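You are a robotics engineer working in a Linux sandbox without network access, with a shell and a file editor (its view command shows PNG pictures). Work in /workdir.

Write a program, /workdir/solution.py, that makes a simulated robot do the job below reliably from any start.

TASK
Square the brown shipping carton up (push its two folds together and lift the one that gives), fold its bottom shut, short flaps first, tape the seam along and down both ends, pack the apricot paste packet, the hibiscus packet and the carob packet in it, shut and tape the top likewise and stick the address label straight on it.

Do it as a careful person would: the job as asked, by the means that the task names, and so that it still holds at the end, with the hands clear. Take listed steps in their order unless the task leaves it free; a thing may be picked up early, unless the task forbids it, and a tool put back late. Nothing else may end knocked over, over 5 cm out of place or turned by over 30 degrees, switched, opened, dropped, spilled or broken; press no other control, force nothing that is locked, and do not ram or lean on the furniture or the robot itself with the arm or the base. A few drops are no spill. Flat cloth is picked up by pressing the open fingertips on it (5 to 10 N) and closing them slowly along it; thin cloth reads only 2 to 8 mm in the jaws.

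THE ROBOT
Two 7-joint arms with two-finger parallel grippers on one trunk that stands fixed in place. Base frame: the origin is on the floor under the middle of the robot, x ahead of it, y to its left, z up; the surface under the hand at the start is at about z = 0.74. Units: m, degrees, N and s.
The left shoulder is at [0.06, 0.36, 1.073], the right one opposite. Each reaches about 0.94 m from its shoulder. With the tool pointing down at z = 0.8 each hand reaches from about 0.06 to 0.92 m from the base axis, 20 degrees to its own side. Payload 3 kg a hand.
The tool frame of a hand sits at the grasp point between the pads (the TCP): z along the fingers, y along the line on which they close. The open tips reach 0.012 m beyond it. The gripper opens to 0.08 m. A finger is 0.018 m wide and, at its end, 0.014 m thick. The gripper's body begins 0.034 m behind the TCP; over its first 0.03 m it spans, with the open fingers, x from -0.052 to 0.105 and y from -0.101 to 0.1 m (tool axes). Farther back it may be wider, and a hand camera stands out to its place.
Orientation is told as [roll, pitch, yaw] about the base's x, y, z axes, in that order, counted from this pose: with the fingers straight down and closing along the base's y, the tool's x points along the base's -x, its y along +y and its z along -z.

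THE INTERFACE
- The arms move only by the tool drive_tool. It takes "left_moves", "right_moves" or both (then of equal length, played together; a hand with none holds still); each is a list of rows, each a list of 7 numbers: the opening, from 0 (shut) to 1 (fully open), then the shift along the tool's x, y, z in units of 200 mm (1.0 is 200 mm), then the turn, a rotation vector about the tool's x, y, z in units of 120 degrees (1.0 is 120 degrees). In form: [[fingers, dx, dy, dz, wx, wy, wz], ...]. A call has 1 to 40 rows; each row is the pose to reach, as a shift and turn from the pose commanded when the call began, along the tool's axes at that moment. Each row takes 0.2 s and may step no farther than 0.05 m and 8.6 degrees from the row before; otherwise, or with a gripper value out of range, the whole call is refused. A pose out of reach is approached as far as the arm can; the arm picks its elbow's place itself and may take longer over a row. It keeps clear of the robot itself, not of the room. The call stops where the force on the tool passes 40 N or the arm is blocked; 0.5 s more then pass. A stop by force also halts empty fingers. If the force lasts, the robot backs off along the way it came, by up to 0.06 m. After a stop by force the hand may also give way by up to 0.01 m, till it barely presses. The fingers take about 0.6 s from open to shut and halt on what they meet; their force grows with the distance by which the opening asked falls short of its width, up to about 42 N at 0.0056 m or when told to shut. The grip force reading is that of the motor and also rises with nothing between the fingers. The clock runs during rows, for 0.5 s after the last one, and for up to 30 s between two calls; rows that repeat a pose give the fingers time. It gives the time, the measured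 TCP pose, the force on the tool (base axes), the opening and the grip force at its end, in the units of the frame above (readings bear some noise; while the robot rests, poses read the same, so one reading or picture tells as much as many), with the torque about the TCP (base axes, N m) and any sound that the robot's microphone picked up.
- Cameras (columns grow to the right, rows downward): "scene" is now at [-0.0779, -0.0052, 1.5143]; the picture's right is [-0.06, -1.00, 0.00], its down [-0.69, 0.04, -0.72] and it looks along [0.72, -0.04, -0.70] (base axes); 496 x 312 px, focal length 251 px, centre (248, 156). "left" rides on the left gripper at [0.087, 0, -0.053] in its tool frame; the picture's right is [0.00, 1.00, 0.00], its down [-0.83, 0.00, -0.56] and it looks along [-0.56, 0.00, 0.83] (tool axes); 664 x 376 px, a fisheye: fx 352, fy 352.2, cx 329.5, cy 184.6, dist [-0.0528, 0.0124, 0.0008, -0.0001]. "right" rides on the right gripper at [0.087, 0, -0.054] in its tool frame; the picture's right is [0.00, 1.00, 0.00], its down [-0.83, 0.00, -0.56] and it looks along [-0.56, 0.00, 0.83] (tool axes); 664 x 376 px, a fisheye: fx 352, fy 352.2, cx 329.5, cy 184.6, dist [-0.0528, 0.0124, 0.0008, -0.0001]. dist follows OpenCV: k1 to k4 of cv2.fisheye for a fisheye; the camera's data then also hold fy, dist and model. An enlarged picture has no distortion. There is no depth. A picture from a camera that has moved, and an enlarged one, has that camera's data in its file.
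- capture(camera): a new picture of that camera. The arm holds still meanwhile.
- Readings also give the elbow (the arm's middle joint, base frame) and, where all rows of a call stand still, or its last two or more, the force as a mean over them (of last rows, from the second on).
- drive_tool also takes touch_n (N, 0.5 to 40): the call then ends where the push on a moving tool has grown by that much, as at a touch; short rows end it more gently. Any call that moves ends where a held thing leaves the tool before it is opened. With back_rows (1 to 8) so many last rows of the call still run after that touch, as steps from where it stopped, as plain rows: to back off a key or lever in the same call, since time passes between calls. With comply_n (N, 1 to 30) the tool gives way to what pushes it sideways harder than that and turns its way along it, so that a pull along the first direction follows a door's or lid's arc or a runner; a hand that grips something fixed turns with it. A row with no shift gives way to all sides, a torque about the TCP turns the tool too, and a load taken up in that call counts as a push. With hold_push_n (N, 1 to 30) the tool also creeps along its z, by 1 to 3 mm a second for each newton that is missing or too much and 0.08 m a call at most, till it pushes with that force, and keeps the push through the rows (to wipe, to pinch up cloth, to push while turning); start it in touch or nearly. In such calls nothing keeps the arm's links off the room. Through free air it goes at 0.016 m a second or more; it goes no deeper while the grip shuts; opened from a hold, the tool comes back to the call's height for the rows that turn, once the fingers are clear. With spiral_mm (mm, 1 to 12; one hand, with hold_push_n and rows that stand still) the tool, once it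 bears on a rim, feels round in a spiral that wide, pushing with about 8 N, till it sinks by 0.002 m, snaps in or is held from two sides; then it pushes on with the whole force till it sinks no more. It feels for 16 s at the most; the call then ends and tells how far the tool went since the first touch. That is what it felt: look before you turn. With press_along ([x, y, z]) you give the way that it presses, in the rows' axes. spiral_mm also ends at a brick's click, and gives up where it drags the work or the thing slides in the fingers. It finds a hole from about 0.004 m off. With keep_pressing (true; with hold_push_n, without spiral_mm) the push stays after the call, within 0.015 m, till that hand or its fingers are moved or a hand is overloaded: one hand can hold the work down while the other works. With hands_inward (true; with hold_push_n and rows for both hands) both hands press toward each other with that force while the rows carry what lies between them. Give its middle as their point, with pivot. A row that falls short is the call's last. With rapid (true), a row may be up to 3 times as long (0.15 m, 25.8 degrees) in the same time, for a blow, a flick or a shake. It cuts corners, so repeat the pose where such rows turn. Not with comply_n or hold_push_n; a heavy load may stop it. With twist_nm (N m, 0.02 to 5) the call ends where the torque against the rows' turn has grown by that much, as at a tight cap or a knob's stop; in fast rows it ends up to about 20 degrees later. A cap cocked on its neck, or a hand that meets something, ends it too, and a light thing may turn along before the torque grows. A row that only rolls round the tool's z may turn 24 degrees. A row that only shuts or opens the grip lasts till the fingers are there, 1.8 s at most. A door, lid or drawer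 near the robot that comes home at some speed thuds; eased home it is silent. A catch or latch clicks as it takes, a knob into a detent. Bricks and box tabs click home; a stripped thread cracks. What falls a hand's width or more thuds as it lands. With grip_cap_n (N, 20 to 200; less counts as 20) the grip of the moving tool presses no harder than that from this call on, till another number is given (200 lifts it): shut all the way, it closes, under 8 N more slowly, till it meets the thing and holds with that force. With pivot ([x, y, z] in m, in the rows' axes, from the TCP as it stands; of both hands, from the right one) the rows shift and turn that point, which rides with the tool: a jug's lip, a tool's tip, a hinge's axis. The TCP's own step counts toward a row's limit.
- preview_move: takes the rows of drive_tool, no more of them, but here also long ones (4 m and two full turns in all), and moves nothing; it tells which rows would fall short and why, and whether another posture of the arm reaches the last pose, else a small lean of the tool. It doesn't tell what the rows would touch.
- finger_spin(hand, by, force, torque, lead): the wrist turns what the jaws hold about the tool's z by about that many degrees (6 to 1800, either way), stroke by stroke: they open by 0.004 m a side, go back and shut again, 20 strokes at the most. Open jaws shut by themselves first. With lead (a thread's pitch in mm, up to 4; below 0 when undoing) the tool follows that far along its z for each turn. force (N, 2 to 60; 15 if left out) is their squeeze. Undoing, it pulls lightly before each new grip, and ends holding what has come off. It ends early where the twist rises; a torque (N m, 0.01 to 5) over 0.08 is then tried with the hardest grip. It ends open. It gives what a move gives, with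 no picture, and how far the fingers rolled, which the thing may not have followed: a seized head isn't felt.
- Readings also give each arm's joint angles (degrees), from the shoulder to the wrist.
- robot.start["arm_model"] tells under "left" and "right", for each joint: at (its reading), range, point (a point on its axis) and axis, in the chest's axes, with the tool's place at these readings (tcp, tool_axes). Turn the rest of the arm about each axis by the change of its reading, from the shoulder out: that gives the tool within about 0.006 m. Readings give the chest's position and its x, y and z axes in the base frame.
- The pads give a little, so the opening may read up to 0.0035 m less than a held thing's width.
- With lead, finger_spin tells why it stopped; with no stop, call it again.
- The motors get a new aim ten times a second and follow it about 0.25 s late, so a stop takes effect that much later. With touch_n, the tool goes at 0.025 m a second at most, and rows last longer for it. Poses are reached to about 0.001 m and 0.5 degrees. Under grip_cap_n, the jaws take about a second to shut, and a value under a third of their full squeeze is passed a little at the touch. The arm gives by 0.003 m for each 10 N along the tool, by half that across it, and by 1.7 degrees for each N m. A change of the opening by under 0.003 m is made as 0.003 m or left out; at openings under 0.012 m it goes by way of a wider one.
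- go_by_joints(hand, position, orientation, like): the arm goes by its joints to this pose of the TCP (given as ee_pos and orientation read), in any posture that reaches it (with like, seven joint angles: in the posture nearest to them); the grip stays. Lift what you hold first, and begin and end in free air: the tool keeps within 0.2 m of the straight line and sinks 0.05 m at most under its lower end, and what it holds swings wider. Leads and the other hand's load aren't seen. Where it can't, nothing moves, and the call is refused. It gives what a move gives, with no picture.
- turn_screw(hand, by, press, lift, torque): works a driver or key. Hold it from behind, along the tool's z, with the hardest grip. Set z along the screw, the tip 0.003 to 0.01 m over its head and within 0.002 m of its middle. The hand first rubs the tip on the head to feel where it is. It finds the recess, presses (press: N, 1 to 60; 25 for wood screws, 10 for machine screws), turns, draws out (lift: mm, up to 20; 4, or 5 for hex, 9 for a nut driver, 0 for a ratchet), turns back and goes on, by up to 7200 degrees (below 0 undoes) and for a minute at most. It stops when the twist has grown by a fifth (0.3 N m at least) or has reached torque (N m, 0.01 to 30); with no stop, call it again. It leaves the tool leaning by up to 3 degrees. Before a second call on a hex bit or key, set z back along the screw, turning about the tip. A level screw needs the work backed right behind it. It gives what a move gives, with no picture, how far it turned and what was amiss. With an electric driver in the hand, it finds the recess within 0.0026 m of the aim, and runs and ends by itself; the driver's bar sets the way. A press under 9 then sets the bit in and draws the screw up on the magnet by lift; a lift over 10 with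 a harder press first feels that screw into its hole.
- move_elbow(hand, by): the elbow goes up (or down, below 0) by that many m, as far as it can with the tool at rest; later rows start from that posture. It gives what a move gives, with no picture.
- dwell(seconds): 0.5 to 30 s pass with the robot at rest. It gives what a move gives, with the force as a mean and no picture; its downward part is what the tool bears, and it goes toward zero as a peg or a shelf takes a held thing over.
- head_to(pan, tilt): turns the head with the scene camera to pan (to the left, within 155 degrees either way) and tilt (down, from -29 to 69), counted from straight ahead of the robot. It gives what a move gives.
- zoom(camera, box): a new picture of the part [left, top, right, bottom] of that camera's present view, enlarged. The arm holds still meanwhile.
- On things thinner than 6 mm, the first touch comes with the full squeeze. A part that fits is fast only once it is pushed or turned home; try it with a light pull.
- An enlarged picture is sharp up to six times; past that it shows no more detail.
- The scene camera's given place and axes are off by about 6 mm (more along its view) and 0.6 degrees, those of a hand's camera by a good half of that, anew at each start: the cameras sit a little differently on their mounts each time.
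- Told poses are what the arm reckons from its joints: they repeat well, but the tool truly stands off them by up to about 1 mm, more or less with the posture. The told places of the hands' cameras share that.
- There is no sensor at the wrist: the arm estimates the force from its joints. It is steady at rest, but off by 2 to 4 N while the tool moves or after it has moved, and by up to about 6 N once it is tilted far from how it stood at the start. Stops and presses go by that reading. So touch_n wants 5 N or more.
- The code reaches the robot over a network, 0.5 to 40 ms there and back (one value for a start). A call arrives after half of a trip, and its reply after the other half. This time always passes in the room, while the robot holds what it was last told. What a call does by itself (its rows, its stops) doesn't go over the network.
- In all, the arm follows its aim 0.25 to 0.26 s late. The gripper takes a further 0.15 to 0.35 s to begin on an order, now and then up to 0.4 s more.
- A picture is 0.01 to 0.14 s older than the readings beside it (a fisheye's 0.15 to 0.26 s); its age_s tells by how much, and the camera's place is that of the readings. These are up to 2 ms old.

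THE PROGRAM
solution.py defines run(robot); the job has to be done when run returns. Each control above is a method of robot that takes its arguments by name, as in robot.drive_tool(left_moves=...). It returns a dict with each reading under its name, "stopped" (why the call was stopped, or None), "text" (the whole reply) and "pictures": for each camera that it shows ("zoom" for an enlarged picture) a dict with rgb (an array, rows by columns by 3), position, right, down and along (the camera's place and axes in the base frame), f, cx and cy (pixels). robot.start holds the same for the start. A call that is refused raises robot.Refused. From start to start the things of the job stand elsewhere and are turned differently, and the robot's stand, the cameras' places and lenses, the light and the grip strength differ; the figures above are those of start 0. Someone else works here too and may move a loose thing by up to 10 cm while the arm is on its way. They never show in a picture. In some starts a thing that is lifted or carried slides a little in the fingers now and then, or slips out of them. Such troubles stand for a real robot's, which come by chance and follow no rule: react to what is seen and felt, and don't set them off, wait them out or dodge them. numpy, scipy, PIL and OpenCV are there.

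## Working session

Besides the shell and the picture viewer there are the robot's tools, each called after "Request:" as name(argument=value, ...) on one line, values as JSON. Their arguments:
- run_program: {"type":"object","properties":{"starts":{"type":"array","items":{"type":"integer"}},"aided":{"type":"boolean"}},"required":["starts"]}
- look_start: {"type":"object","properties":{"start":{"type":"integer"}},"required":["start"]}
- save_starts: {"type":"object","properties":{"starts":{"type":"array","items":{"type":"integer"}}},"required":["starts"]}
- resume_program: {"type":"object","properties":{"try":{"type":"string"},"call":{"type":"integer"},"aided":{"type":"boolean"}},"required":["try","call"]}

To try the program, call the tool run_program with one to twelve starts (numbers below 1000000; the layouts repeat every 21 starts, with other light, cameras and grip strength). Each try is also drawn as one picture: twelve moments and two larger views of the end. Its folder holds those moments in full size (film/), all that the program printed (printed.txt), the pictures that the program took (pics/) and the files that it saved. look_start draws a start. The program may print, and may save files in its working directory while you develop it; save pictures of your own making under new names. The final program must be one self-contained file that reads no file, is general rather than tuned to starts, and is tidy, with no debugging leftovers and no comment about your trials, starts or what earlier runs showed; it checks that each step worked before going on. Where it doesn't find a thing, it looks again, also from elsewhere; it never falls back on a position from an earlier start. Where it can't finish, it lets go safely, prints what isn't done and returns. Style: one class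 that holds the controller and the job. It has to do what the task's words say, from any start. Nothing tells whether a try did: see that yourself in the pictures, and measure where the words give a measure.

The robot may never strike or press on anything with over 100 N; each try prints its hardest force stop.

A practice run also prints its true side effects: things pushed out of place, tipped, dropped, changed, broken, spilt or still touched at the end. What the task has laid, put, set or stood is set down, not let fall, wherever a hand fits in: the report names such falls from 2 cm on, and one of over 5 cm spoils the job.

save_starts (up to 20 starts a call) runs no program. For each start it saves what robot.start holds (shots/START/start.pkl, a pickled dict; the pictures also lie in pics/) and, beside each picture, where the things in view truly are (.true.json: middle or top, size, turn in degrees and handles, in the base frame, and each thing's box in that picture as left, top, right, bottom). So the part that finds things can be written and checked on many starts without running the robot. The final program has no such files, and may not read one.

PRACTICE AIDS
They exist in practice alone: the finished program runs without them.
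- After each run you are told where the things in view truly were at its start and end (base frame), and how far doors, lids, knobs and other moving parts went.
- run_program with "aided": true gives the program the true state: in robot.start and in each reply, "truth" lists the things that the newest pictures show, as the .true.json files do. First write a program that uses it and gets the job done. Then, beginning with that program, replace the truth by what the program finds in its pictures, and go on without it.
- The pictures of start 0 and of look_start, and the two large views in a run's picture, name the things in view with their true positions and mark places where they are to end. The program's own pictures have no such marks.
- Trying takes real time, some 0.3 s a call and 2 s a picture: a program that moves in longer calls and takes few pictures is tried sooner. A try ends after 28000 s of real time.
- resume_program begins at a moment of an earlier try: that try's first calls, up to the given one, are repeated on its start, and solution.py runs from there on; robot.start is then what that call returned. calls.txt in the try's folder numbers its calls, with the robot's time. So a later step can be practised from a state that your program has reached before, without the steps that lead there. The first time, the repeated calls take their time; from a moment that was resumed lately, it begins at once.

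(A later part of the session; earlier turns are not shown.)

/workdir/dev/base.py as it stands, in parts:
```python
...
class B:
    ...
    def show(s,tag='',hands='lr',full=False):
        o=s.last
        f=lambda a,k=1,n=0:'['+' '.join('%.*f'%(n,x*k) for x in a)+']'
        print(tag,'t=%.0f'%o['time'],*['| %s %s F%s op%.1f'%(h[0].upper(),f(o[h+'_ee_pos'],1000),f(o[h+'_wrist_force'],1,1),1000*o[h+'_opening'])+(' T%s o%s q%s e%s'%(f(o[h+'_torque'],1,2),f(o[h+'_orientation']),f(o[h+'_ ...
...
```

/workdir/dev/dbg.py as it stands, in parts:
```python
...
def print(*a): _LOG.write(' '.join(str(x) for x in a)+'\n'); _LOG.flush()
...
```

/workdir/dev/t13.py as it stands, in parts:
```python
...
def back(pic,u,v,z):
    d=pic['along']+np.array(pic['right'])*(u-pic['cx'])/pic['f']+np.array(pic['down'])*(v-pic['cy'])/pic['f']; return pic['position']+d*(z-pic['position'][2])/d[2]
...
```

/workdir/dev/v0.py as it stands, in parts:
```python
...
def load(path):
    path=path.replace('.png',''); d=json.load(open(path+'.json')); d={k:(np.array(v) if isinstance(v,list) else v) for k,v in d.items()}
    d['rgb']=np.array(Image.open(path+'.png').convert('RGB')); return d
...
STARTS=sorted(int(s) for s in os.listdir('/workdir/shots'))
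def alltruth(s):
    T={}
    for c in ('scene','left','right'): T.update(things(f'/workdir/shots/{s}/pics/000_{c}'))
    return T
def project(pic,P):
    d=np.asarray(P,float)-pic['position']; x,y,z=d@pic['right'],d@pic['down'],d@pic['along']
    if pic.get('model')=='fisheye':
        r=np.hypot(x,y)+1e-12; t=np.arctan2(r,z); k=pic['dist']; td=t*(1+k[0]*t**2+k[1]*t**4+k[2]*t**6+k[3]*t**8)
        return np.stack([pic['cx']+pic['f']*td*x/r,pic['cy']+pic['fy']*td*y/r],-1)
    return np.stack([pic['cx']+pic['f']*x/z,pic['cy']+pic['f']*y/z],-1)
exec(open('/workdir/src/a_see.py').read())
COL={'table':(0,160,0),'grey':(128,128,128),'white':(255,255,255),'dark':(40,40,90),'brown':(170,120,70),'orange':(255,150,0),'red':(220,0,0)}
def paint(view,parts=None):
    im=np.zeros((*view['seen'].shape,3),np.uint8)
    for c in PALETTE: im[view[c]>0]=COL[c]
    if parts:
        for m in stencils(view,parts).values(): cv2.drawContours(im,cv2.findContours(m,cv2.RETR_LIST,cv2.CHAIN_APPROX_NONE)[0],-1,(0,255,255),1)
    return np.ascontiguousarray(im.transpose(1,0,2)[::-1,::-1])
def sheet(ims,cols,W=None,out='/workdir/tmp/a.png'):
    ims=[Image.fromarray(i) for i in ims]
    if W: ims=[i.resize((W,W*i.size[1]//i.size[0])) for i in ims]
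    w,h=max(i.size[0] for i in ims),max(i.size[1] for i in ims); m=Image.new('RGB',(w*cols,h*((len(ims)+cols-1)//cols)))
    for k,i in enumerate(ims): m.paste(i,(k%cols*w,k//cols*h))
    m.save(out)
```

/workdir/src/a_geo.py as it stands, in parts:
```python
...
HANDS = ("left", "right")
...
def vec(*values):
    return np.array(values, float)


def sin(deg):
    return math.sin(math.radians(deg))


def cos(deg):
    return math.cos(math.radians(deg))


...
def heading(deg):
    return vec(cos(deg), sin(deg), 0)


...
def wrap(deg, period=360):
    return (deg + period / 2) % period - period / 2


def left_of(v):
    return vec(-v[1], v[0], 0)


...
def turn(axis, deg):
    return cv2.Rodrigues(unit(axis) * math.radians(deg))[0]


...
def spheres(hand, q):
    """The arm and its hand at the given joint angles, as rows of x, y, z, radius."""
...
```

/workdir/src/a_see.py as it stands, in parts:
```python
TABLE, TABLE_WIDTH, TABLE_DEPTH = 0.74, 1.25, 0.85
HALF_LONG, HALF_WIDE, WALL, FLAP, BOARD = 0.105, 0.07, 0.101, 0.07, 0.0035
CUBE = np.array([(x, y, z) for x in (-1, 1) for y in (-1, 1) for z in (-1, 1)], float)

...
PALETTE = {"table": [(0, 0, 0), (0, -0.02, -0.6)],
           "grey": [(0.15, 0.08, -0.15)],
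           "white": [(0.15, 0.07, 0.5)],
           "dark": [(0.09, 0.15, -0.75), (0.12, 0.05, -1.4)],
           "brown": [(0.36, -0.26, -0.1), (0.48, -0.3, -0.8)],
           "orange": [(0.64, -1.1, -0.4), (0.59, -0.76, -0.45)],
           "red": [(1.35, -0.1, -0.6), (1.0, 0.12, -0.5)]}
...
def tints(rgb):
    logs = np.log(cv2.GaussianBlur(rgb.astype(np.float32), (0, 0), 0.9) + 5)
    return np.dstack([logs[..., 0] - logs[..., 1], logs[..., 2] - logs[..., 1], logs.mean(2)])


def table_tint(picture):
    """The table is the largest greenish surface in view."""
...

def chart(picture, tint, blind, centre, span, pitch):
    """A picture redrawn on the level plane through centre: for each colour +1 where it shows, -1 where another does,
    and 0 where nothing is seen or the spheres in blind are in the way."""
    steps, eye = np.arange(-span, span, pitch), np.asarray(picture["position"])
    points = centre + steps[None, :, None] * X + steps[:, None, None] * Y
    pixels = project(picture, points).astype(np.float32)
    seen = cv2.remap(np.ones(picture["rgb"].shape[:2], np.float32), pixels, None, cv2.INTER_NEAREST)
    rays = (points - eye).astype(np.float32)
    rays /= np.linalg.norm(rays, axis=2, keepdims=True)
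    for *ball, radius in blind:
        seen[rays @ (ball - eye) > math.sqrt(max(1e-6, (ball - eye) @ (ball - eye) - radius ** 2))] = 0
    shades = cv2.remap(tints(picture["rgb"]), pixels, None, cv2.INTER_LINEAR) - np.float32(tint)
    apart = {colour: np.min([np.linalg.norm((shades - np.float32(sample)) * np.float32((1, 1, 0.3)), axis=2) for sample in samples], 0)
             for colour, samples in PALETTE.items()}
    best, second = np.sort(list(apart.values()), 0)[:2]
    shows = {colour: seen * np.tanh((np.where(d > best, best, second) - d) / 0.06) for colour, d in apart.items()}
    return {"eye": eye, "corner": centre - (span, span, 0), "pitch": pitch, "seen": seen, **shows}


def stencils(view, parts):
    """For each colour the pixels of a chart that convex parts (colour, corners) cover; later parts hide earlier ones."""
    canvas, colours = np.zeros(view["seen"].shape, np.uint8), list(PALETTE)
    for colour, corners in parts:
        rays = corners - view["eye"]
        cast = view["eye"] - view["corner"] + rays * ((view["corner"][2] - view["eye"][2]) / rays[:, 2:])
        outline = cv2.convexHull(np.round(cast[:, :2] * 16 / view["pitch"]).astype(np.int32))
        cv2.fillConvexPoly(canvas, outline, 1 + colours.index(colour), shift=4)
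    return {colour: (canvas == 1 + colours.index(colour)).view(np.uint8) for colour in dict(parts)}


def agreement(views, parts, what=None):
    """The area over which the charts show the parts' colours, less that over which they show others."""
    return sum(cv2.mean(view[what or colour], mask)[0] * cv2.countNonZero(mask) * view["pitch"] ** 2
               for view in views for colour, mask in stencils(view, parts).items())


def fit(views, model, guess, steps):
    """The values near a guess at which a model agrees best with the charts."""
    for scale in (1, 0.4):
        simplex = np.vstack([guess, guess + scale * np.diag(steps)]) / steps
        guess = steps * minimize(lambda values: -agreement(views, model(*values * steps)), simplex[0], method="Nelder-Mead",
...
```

```bash
cd /workdir; mkdir -p old; cp src/*.py old/; git init -q . 2>/dev/null; python3 - <<'E'
s=open('src/a_see.py').read()
s=s[:s.index('def chart(')]
s=s.replace('"brown": [(0.36, -0.26, -0.1), (0.48, -0.3, -0.8)]','"brown": [(0.36, -0.26, -0.1), (0.5, -0.5, -0.2), (0.48, -0.3, -0.8)]').replace('(0.59, -0.76, -0.45)','(0.62, -0.85, -0.45)')
s+='''def chart(picture, tint, blind, centre, span, pitch):
    """A picture redrawn on the level plane through centre: for each colour +1 where it shows, -1 where another does,
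    and 0 where nothing is seen or the spheres in blind are in the way."""
    steps, eye = np.arange(-span, span, pitch), np.asarray(picture["position"])
    points = centre + steps[None, :, None] * X + steps[:, None, None] * Y
    pixels = project(picture, points).astype(np.float32)
    seen = cv2.remap(np.ones(picture["rgb"].shape[:2], np.float32), pixels, None, cv2.INTER_NEAREST)
    rays = (points - eye) / np.linalg.norm(points - eye, axis=2, keepdims=True)
    for *ball, radius in blind:
        seen[rays @ (ball - eye) > math.sqrt(max(1e-6, (ball - eye) @ (ball - eye) - radius ** 2))] = 0
    shades = cv2.remap(tints(picture["rgb"]), pixels, None, cv2.INTER_LINEAR) - np.float32(tint)
    apart = {colour: np.min([np.linalg.norm((shades - np.float32(sample)) * np.float32((1, 1, 0.3)), axis=2)
                             for sample in samples], 0) for colour, samples in PALETTE.items()}
    best, second = np.sort(list(apart.values()), 0)[:2]
    view = {colour: seen * np.tanh((np.where(d > best, best, second) - d) / 0.06) for colour, d in apart.items()}
    view["table"] = np.maximum(view["table"], -0.1)
    view["crack"] = seen * np.maximum(0, cv2.GaussianBlur(shades[..., 2], (0, 0), 0.006 / pitch) - shades[..., 2])
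    return {"eye": eye, "corner": centre - (span, span, 0), "pitch": pitch, "seen": seen, **view}


def stencils(view, parts):
    """For each colour the pixels of a chart that convex parts (colour, corners) cover; later parts hide earlier ones."""
    canvas, colours = np.zeros(view["seen"].shape, np.uint8), list(dict(parts))
    for colour, corners in parts:
        rays = corners - view["eye"]
        cast = view["eye"] - view["corner"] + rays * ((view["corner"][2] - view["eye"][2]) / rays[:, 2:])
        outline = cv2.convexHull(np.round(cast[:, :2] * 16 / view["pitch"]).astype(np.int32))
        cv2.fillConvexPoly(canvas, outline, 1 + colours.index(colour), shift=4)
    return {colour: (canvas == 1 + k).view(np.uint8) for k, colour in enumerate(colours)}


def agreement(views, parts):
    """The area over which the charts show the parts' colours, less that over which they show others."""
    return sum(cv2.mean(view[colour], mask)[0] * cv2.countNonZero(mask) * view["pitch"] ** 2
               for view in views for colour, mask in stencils(view, parts).items())


def likeness(views, parts):
    """1 where the parts show in their colours and those end at their edges, 0 or less where they don't show."""
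    score = seen = whole = 0
    for view in views:
        rim = np.ones((1 + 2 * round(0.01 / view["pitch"]),) * 2, np.uint8)
        for colour, mask in stencils(view, parts).items():
            inside, around = mask > 0, cv2.dilate(mask, rim) > mask
            score += view[colour][inside].sum() - (view[colour] + view["seen"])[around].sum() * inside.sum() / max(1, around.sum())
            seen += view["seen"][inside].sum()
            whole += inside.sum() / len(views)
    return score / max(seen, 0.6 * whole, 1)


def descend(cost, guess, steps, tries=400):
    """The values near a guess at which a cost is least."""
    steps = np.asarray(steps, float)
    for scale in (1, 0.4):
        simplex = np.vstack([guess, guess + scale * np.diag(steps)]) / steps
        guess = steps * minimize(lambda values: cost(*values * steps), simplex[0], method="Nelder-Mead",
                                 options={"initial_simplex": simplex, "xatol": 0.02, "fatol": 1e9, "maxfev": tries}).x
    return guess


def fit(views, model, guess, steps=(0.01, 0.01, 5, 12, 12)):
    return descend(lambda *values: -agreement(views, model(*values)), vec(*guess), steps[:len(guess)])


def search(views, model, colour, size, allowed, extra=()):
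    """The best fit of a model among the patches of a colour that are about size across; allowed(x, y) tells where."""
    pitch, corner = views[0]["pitch"], views[0]["corner"]
    patches = np.maximum(sum(view[colour] for view in views) / np.maximum(1, sum(view["seen"] for view in views)), 0)
    patches = cv2.GaussianBlur(patches, (0, 0), size / pitch / 3) - cv2.GaussianBlur(patches, (0, 0), size / pitch)
    rows, columns = np.nonzero((patches == cv2.dilate(patches, np.ones((9, 9)))) & (patches > 0.03))
    peaks = [corner[:2] + pitch * vec(columns[k], rows[k]) for k in np.argsort(-patches[rows, columns])]
    seeds = [max(((*peak, yaw, *extra) for yaw in range(0, 360, 20)), key=lambda seed: agreement(views, model(*seed)))
             for peak in [peak for peak in peaks if allowed(*peak)][:8]]
    seeds.sort(key=lambda seed: -likeness(views, model(*seed)))
    return max((fit(views, model, seed) for seed in seeds[:3]), key=lambda values: likeness(views, model(*values)), default=None)


def block(x, y, yaw, middle, half):
    """Corners of a block whose middle is given in the frame that stands on the table at x, y, turned by yaw."""
    return vec(x, y, TABLE) + (CUBE * half + middle) @ turn(Z, yaw).T


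def disc(x, y, radius, low, high):
    return np.array([(x + radius * cos(a), y + radius * sin(a), TABLE + z) for a in range(0, 360, 20) for z in (low, high)])


def table_model(x, y, yaw):
    """x, y: the middle of the front edge; yaw: from there to the back."""
    return [("table", block(x, y, yaw, (TABLE_DEPTH / 2, 0, -0.01), (TABLE_DEPTH / 2, TABLE_WIDTH / 2, 0.01)))]


def flat_model(x, y, yaw):
    return [("brown", block(x, y, yaw, (0, 0, 0.006), (HALF_FLAT, HALF_TUBE, 0.006)))]


def slots_model(x, y, yaw):
    """The slots between the upper layer's flaps: they lie nearer to the fold that stays on the table."""
    return [("crack", block(x, y, yaw, (HALF_WIDE - HALF_LONG, side * 0.085, 0.011), (0.007, 0.03, 0))) for side in (-1, 1)]


def tube_model(x, y, yaw, angle):
    bottom = block(x, y, yaw, (0, 0, 0), (HALF_LONG + BOARD, HALF_TUBE, 0))
    return [("brown", np.vstack([bottom, bottom + 2 * HALF_WIDE * (heading(yaw) * cos(angle) + Z * sin(angle)) + 2 * BOARD * Z]))]


def box_model(rim):
    """The carton standing up to rim, its short and long flaps bent inwards from upright by so many degrees."""
    def model(x, y, yaw, short, long):
        half_height = (rim - TABLE) / 2
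        parts = [block(x, y, yaw, (0, 0, half_height), (HALF_LONG + BOARD, HALF_WIDE + BOARD, half_height))]
        for side in range(4):
            half, width, bend = (HALF_WIDE, HALF_LONG, long) if side % 2 else (HALF_LONG, HALF_WIDE, short)
            out = heading(yaw + 90 * side)
            up = Z * cos(bend) - out * sin(bend)
            parts.append(vec(x, y, rim) + out * (half + BOARD / 2) + up * FLAP / 2
                         + CUBE @ [up * FLAP / 2, left_of(out) * width, np.cross(up, left_of(out)) * BOARD / 2])
        return [("brown", part) for part in parts]
    return model


def gun_model(x, y, yaw):
    """x, y: the middle of the roll; yaw: from the handle to the head."""
    return [("red", block(x, y, yaw, (-0.131, -0.022, 0.029), (0.059, 0.011, 0.015))),
            ("orange", disc(x, y, 0.053, 0.005, 0.053)), ("red", disc(x, y, 0.038, 0.056, 0.058))]


def label_model(x, y, yaw):
    """x, y: the middle of the label; yaw: from its free end to the feeder's back."""
    return [("dark", block(x, y, yaw, (0.03, 0, FEEDER / 2), (0.055, 0.06, FEEDER / 2))),
            ("white", block(x, y, yaw, (0, 0, FEEDER), (LABEL_LONG / 2, LABEL_WIDE / 2, 0)))]


def packet_model(colour, length, width, height):
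    return lambda x, y, yaw: [(colour, block(x, y, yaw, (0, 0, TRAY + height / 2), (length / 2, width / 2, height / 2)))]


PACKETS = {"apricot paste packet": ("orange", 0.112, 0.052, 0.03), "hibiscus packet": ("red", 0.1, 0.052, 0.04),
           "carob packet": ("brown", 0.09, 0.05, 0.036)}

# For each thing its model, the colour and size of the patch that gives it away, and the blocks that it takes up.
THINGS = {"carton": (flat_model, "brown", 0.25, []),
          "label": (label_model, "white", 0.08, [((0.015, 0, 0), (0.072, 0.06, FEEDER))]),
          "tape gun": (gun_model, "red", 0.07, [((0.03, -0.008, 0), (0.087, 0.062, 0.058)), ((-0.12, -0.022, 0), (0.07, 0.011, 0.044))]),
          **{name: (packet_model(*looks), looks[0], 0.06, [((0, 0, 0), (looks[1] / 2, looks[2] / 2, TRAY + looks[3])),
                                                           ((0, 0, 0), (0.075, 0.05, 0.012))]) for name, looks in PACKETS.items()}}
'''
s=s.replace("CUBE = np.array","HALF_FLAT, HALF_TUBE = HALF_LONG + HALF_WIDE, WALL / 2 + FLAP\nLABEL_LONG, LABEL_WIDE, FEEDER, TRAY = 0.114, 0.076, 0.075, 0.004\nCUBE = np.array")
open('src/a_see.py','w').write(s)
E
cat > dev/t20.py <<'E'
exec(open('/workdir/dev/v0.py').read())
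def true_place(T,name):
    k={'carton':'C','label':'address label','tape gun':'red tape gun'}.get(name,name)
    if k not in T: return None
    c=vec(*T[k]['centre']); y=T[k]['yaw']; a=heading(y)
    if name=='carton': c=c+0.07*a
    if name=='label': y+=90
    if name=='tape gun': c=c+0.037*a+0.006*left_of(a)
    return vec(c[0],c[1],y)
if __name__=='__main__':
  ims=[]
  for s in STARTS:
    st=pickle.load(open(f'shots/{s}/start.pkl','rb')); t0=time.time(); T=alltruth(s)
    arms={h:spheres(h,vec(*st[h+'_joint angles'])) for h in HANDS}
    def charts(c0,span,pitch):
        return [chart(pic,table_tint(pic),np.vstack([a+(0,0,0,0.015) if h!=c else a[-3:-1] for h,a in arms.items()]),c0,span,pitch) for c,pic in st['pictures'].items()]
    views=charts(vec(0.8,0,TABLE),1.2,0.01)
    rows,cols=np.nonzero(sum(v['table'] for v in views)>0.5); mid=views[0]['corner']+0.01*vec(np.median(cols),np.median(rows),0)
    r=max((fit(views,table_model,(*(mid-heading(a)*0.35)[:2],a),(0.08,0.08,10)) for a in range(-60,61,30)),key=lambda g:agreement(views,table_model(*g)))
    f=heading(r[2]); o='%2d yaw%.0f front %.3f left %.3f'%(s,r[2],r[:2]@f[:2],r[:2]@left_of(f)[:2]+0.625)
    views=charts(vec(*r[:2],TABLE+0.04)+0.2*f,0.65,0.004); parts=[]
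    for name,(model,colour,size,_) in THINGS.items():
        g=search(views,model,colour,size,lambda x,y:0<(vec(x,y)-r[:2])@f[:2]<0.46 and abs((vec(x,y)-r[:2])@left_of(f)[:2])<0.6); t=true_place(T,name)
        if g is None: o+=' | %s none'%name[:4]; continue
        o+=' | %s %.2f'%(name[:4],likeness(views,model(*g)))+(' %.0f,%.0f,%.0f'%(*1000*(g-t)[:2],wrap((g-t)[2],360 if name in('label','tape gun') else 180)) if t is not None else ''); parts+=model(*g)
    print(o,'%.1fs'%(time.time()-t0))
    if s in(0,4,9): ims+=[paint(v,parts) for v in views]
  sheet(ims,3)
E
python3 dev/t20.py
```

```text
 0 yaw-0 front 0.555 left 0.545 | cart 0.71 -2,-7,1 | labe -0.09 19,-9,79 | tape 0.21 | apri 0.54 -3,3,2 | hibi 0.40 -1,1,2 | caro 0.54 0,1,0 2.1s
 1 yaw46 front 0.537 left 0.468 | cart 0.79 -7,1,-1 | labe -0.15 534,-65,-135 | tape 0.16 -1,0,1 | apri 0.25 -8,-1,-7 | hibi 0.20 -18,-8,-8 | caro -0.14 89,-73,-7 2.1s
 2 yaw-0 front 0.556 left 0.598 | cart 0.47 5,-3,1 | labe -0.27 10,-7,179 | tape 0.13 6,1,2 | apri 0.24 0,6,2 | hibi 0.30 -1,5,4 | caro 0.27 1,7,-5 2.2s
 3 yaw-0 front 0.555 left 0.529 | cart 0.62 -1,-1,-0 | labe -0.08 24,-16,87 | tape 0.14 | apri 0.26 -1,8,-0 | hibi 0.51 -5,-2,5 | caro 0.49 -1,0,2 2.3s
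 4 yaw46 front 0.541 left 0.474 | cart 0.68 -3,-0,-0 | labe -0.50 2,7,-1 | tape 0.35 -3,3,1 | apri -0.01 -16,26,-56 | hibi 0.21 -11,1,-4 | caro -0.26 88,124,22 2.2s
 5 yaw-0 front 0.605 left 0.580 | cart 0.81 3,-2,1 | labe 0.02 22,-5,81 | tape 0.08 | apri 0.51 4,-1,-0 | hibi 0.45 3,-3,6 | caro 0.28 7,-2,10 2.1s
 6 yaw-0 front 0.544 left 0.532 | cart 0.70 -2,-7,-0 | labe -0.34 8,2,147 | tape 0.10 | apri 0.31 -6,-7,-5 | hibi 0.29 -4,-6,3 | caro 0.47 0,-8,-5 2.3s
 7 yaw-1 front 0.550 left 0.545 | cart 0.69 -1,-1,1 | labe -0.03 -0,-21,81 | tape 0.09 | apri 0.38 -2,3,2 | hibi 0.17 -2,1,8 | caro 0.50 2,-0,4 2.6s
 8 yaw-0 front 0.543 left 0.540 | cart 0.75 -8,-4,1 | labe -0.20 21,-11,103 | tape 0.26 | apri 0.28 -6,-0,1 | hibi 0.35 -7,-4,4 | caro 0.42 -2,1,1 2.2s
 9 yaw-0 front 0.555 left 0.642 | cart 0.63 2,-2,-1 | labe -0.01 1,-13,47 | tape 0.00 | apri 0.61 4,4,5 | hibi 0.19 5,13,11 | caro 0.37 5,4,1 2.2s
10 yaw0 front 0.559 left 0.535 | cart 0.70 3,2,0 | labe -0.20 33,-6,109 | tape 0.06 0,0,1 | apri 0.27 -2,8,-3 | hibi 0.38 0,5,1 | caro 0.42 0,8,1 2.4s
11 yaw0 front 0.555 left 0.538 | cart 0.62 2,-3,1 | labe -0.08 17,-24,97 | tape 0.28 | apri 0.45 -1,1,1 | hibi 0.40 2,1,-1 | caro 0.30 2,1,-17 2.2s
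12 yaw0 front 0.533 left 0.630 | cart 0.59 -8,-7,0 | labe -0.42 8,-18,87 | tape 0.12 | apri 0.44 -11,-4,5 | hibi 0.05 -11,-2,9 | caro 0.12 -9,3,-6 2.3s
13 yaw1 front 0.538 left 0.584 | cart 0.74 -1,3,2 | labe 0.05 16,-20,79 | tape 0.10 | apri 0.13 -9,5,12 | hibi 0.19 -4,2,2 | caro 0.31 1,5,0 2.1s
14 yaw0 front 0.557 left 0.632 | cart 0.65 -1,-4,-0 | labe 0.02 25,-6,91 | tape -0.05 | apri 0.54 -0,3,1 | hibi 0.33 -3,3,-0 | caro 0.20 -4,3,-0 2.1s
15 yaw-0 front 0.555 left 0.547 | cart 0.75 3,3,1 | labe -0.09 26,-9,94 | tape 0.09 -0,-0,-0 | apri 0.42 -1,5,1 | hibi 0.34 -4,6,6 | caro 0.28 -3,8,-4 2.3s
16 yaw45 front 0.552 left 0.462 | cart 0.63 4,4,1 | labe -0.19 36,27,100 | tape 0.00 -316,-176,27 | apri 0.57 -8,-3,4 | hibi 0.31 -2,1,2 | caro -0.24 -16,-4,-65 2.3s
17 yaw-0 front 0.563 left 0.587 | cart 0.66 5,1,2 | labe -0.24 21,-11,96 | tape -0.16 | apri 0.46 6,1,4 | hibi 0.25 6,4,3 | caro 0.35 -4,-0,2 2.0s
18 yaw-0 front 0.554 left 0.641 | cart 0.43 -4,3,-0 | labe -0.71 407,160,26 | tape -0.01 -6,-3,2 | apri 0.38 -5,4,3 | hibi 0.28 -9,7,2 | caro -0.42 -5,4,40 2.0s
19 yaw-0 front 0.555 left 0.530 | cart 0.82 0,-11,1 | labe -0.11 44,-9,180 | tape 0.18 | apri 0.36 -6,-2,7 | hibi 0.40 -4,-3,6 | caro 0.62 3,-4,-1 2.0s
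20 yaw1 front 0.548 left 0.521 | cart 0.87 -4,-1,1 | labe -0.26 23,-10,118 | tape 0.22 -1,-3,3 | apri 0.41 -6,3,-0 | hibi 0.46 -3,4,-0 | caro 0.55 -4,-0,-0 1.9s
21 yaw0 front 0.561 left 0.527 | cart 0.63 4,-4,-0 | labe -0.16 26,-7,92 | tape 0.04 | apri 0.24 3,3,1 | hibi 0.31 8,-4,3 | caro 0.40 7,-2,1 2.0s
22 yaw45 front 0.546 left 0.486 | cart 0.58 -6,3,-1 | labe -0.23 148,73,-110 | tape 0.11 0,5,2 | apri 0.17 -4,3,-0 | hibi 0.04 -7,8,-11 | caro -0.08 14,7,77 2.1s
25 yaw45 front 0.551 left 0.479 | cart 0.69 0,-1,0 | labe 0.21 -3,-2,9 | tape 0.54 | apri -0.01 212,81,-19 | hibi 0.03 79,280,48 | caro 0.03 14,3,40 2.4s
37 yaw45 front 0.550 left 0.482 | cart 0.63 0,-3,-1 | labe -0.29 41,15,85 | tape 0.09 0,-4,1 | apri 0.00 -0,-14,34 | hibi 0.34 -9,-0,5 | caro -0.38 -15,-8,-64 2.5s
41 yaw-0 front 0.545 left 0.541 | cart 0.77 -2,-3,0 | labe -0.54 19,-5,148 | tape 0.15 | apri 0.22 2,7,-0 | hibi 0.34 -1,4,5 | caro 0.47 2,5,-2 2.2s
```

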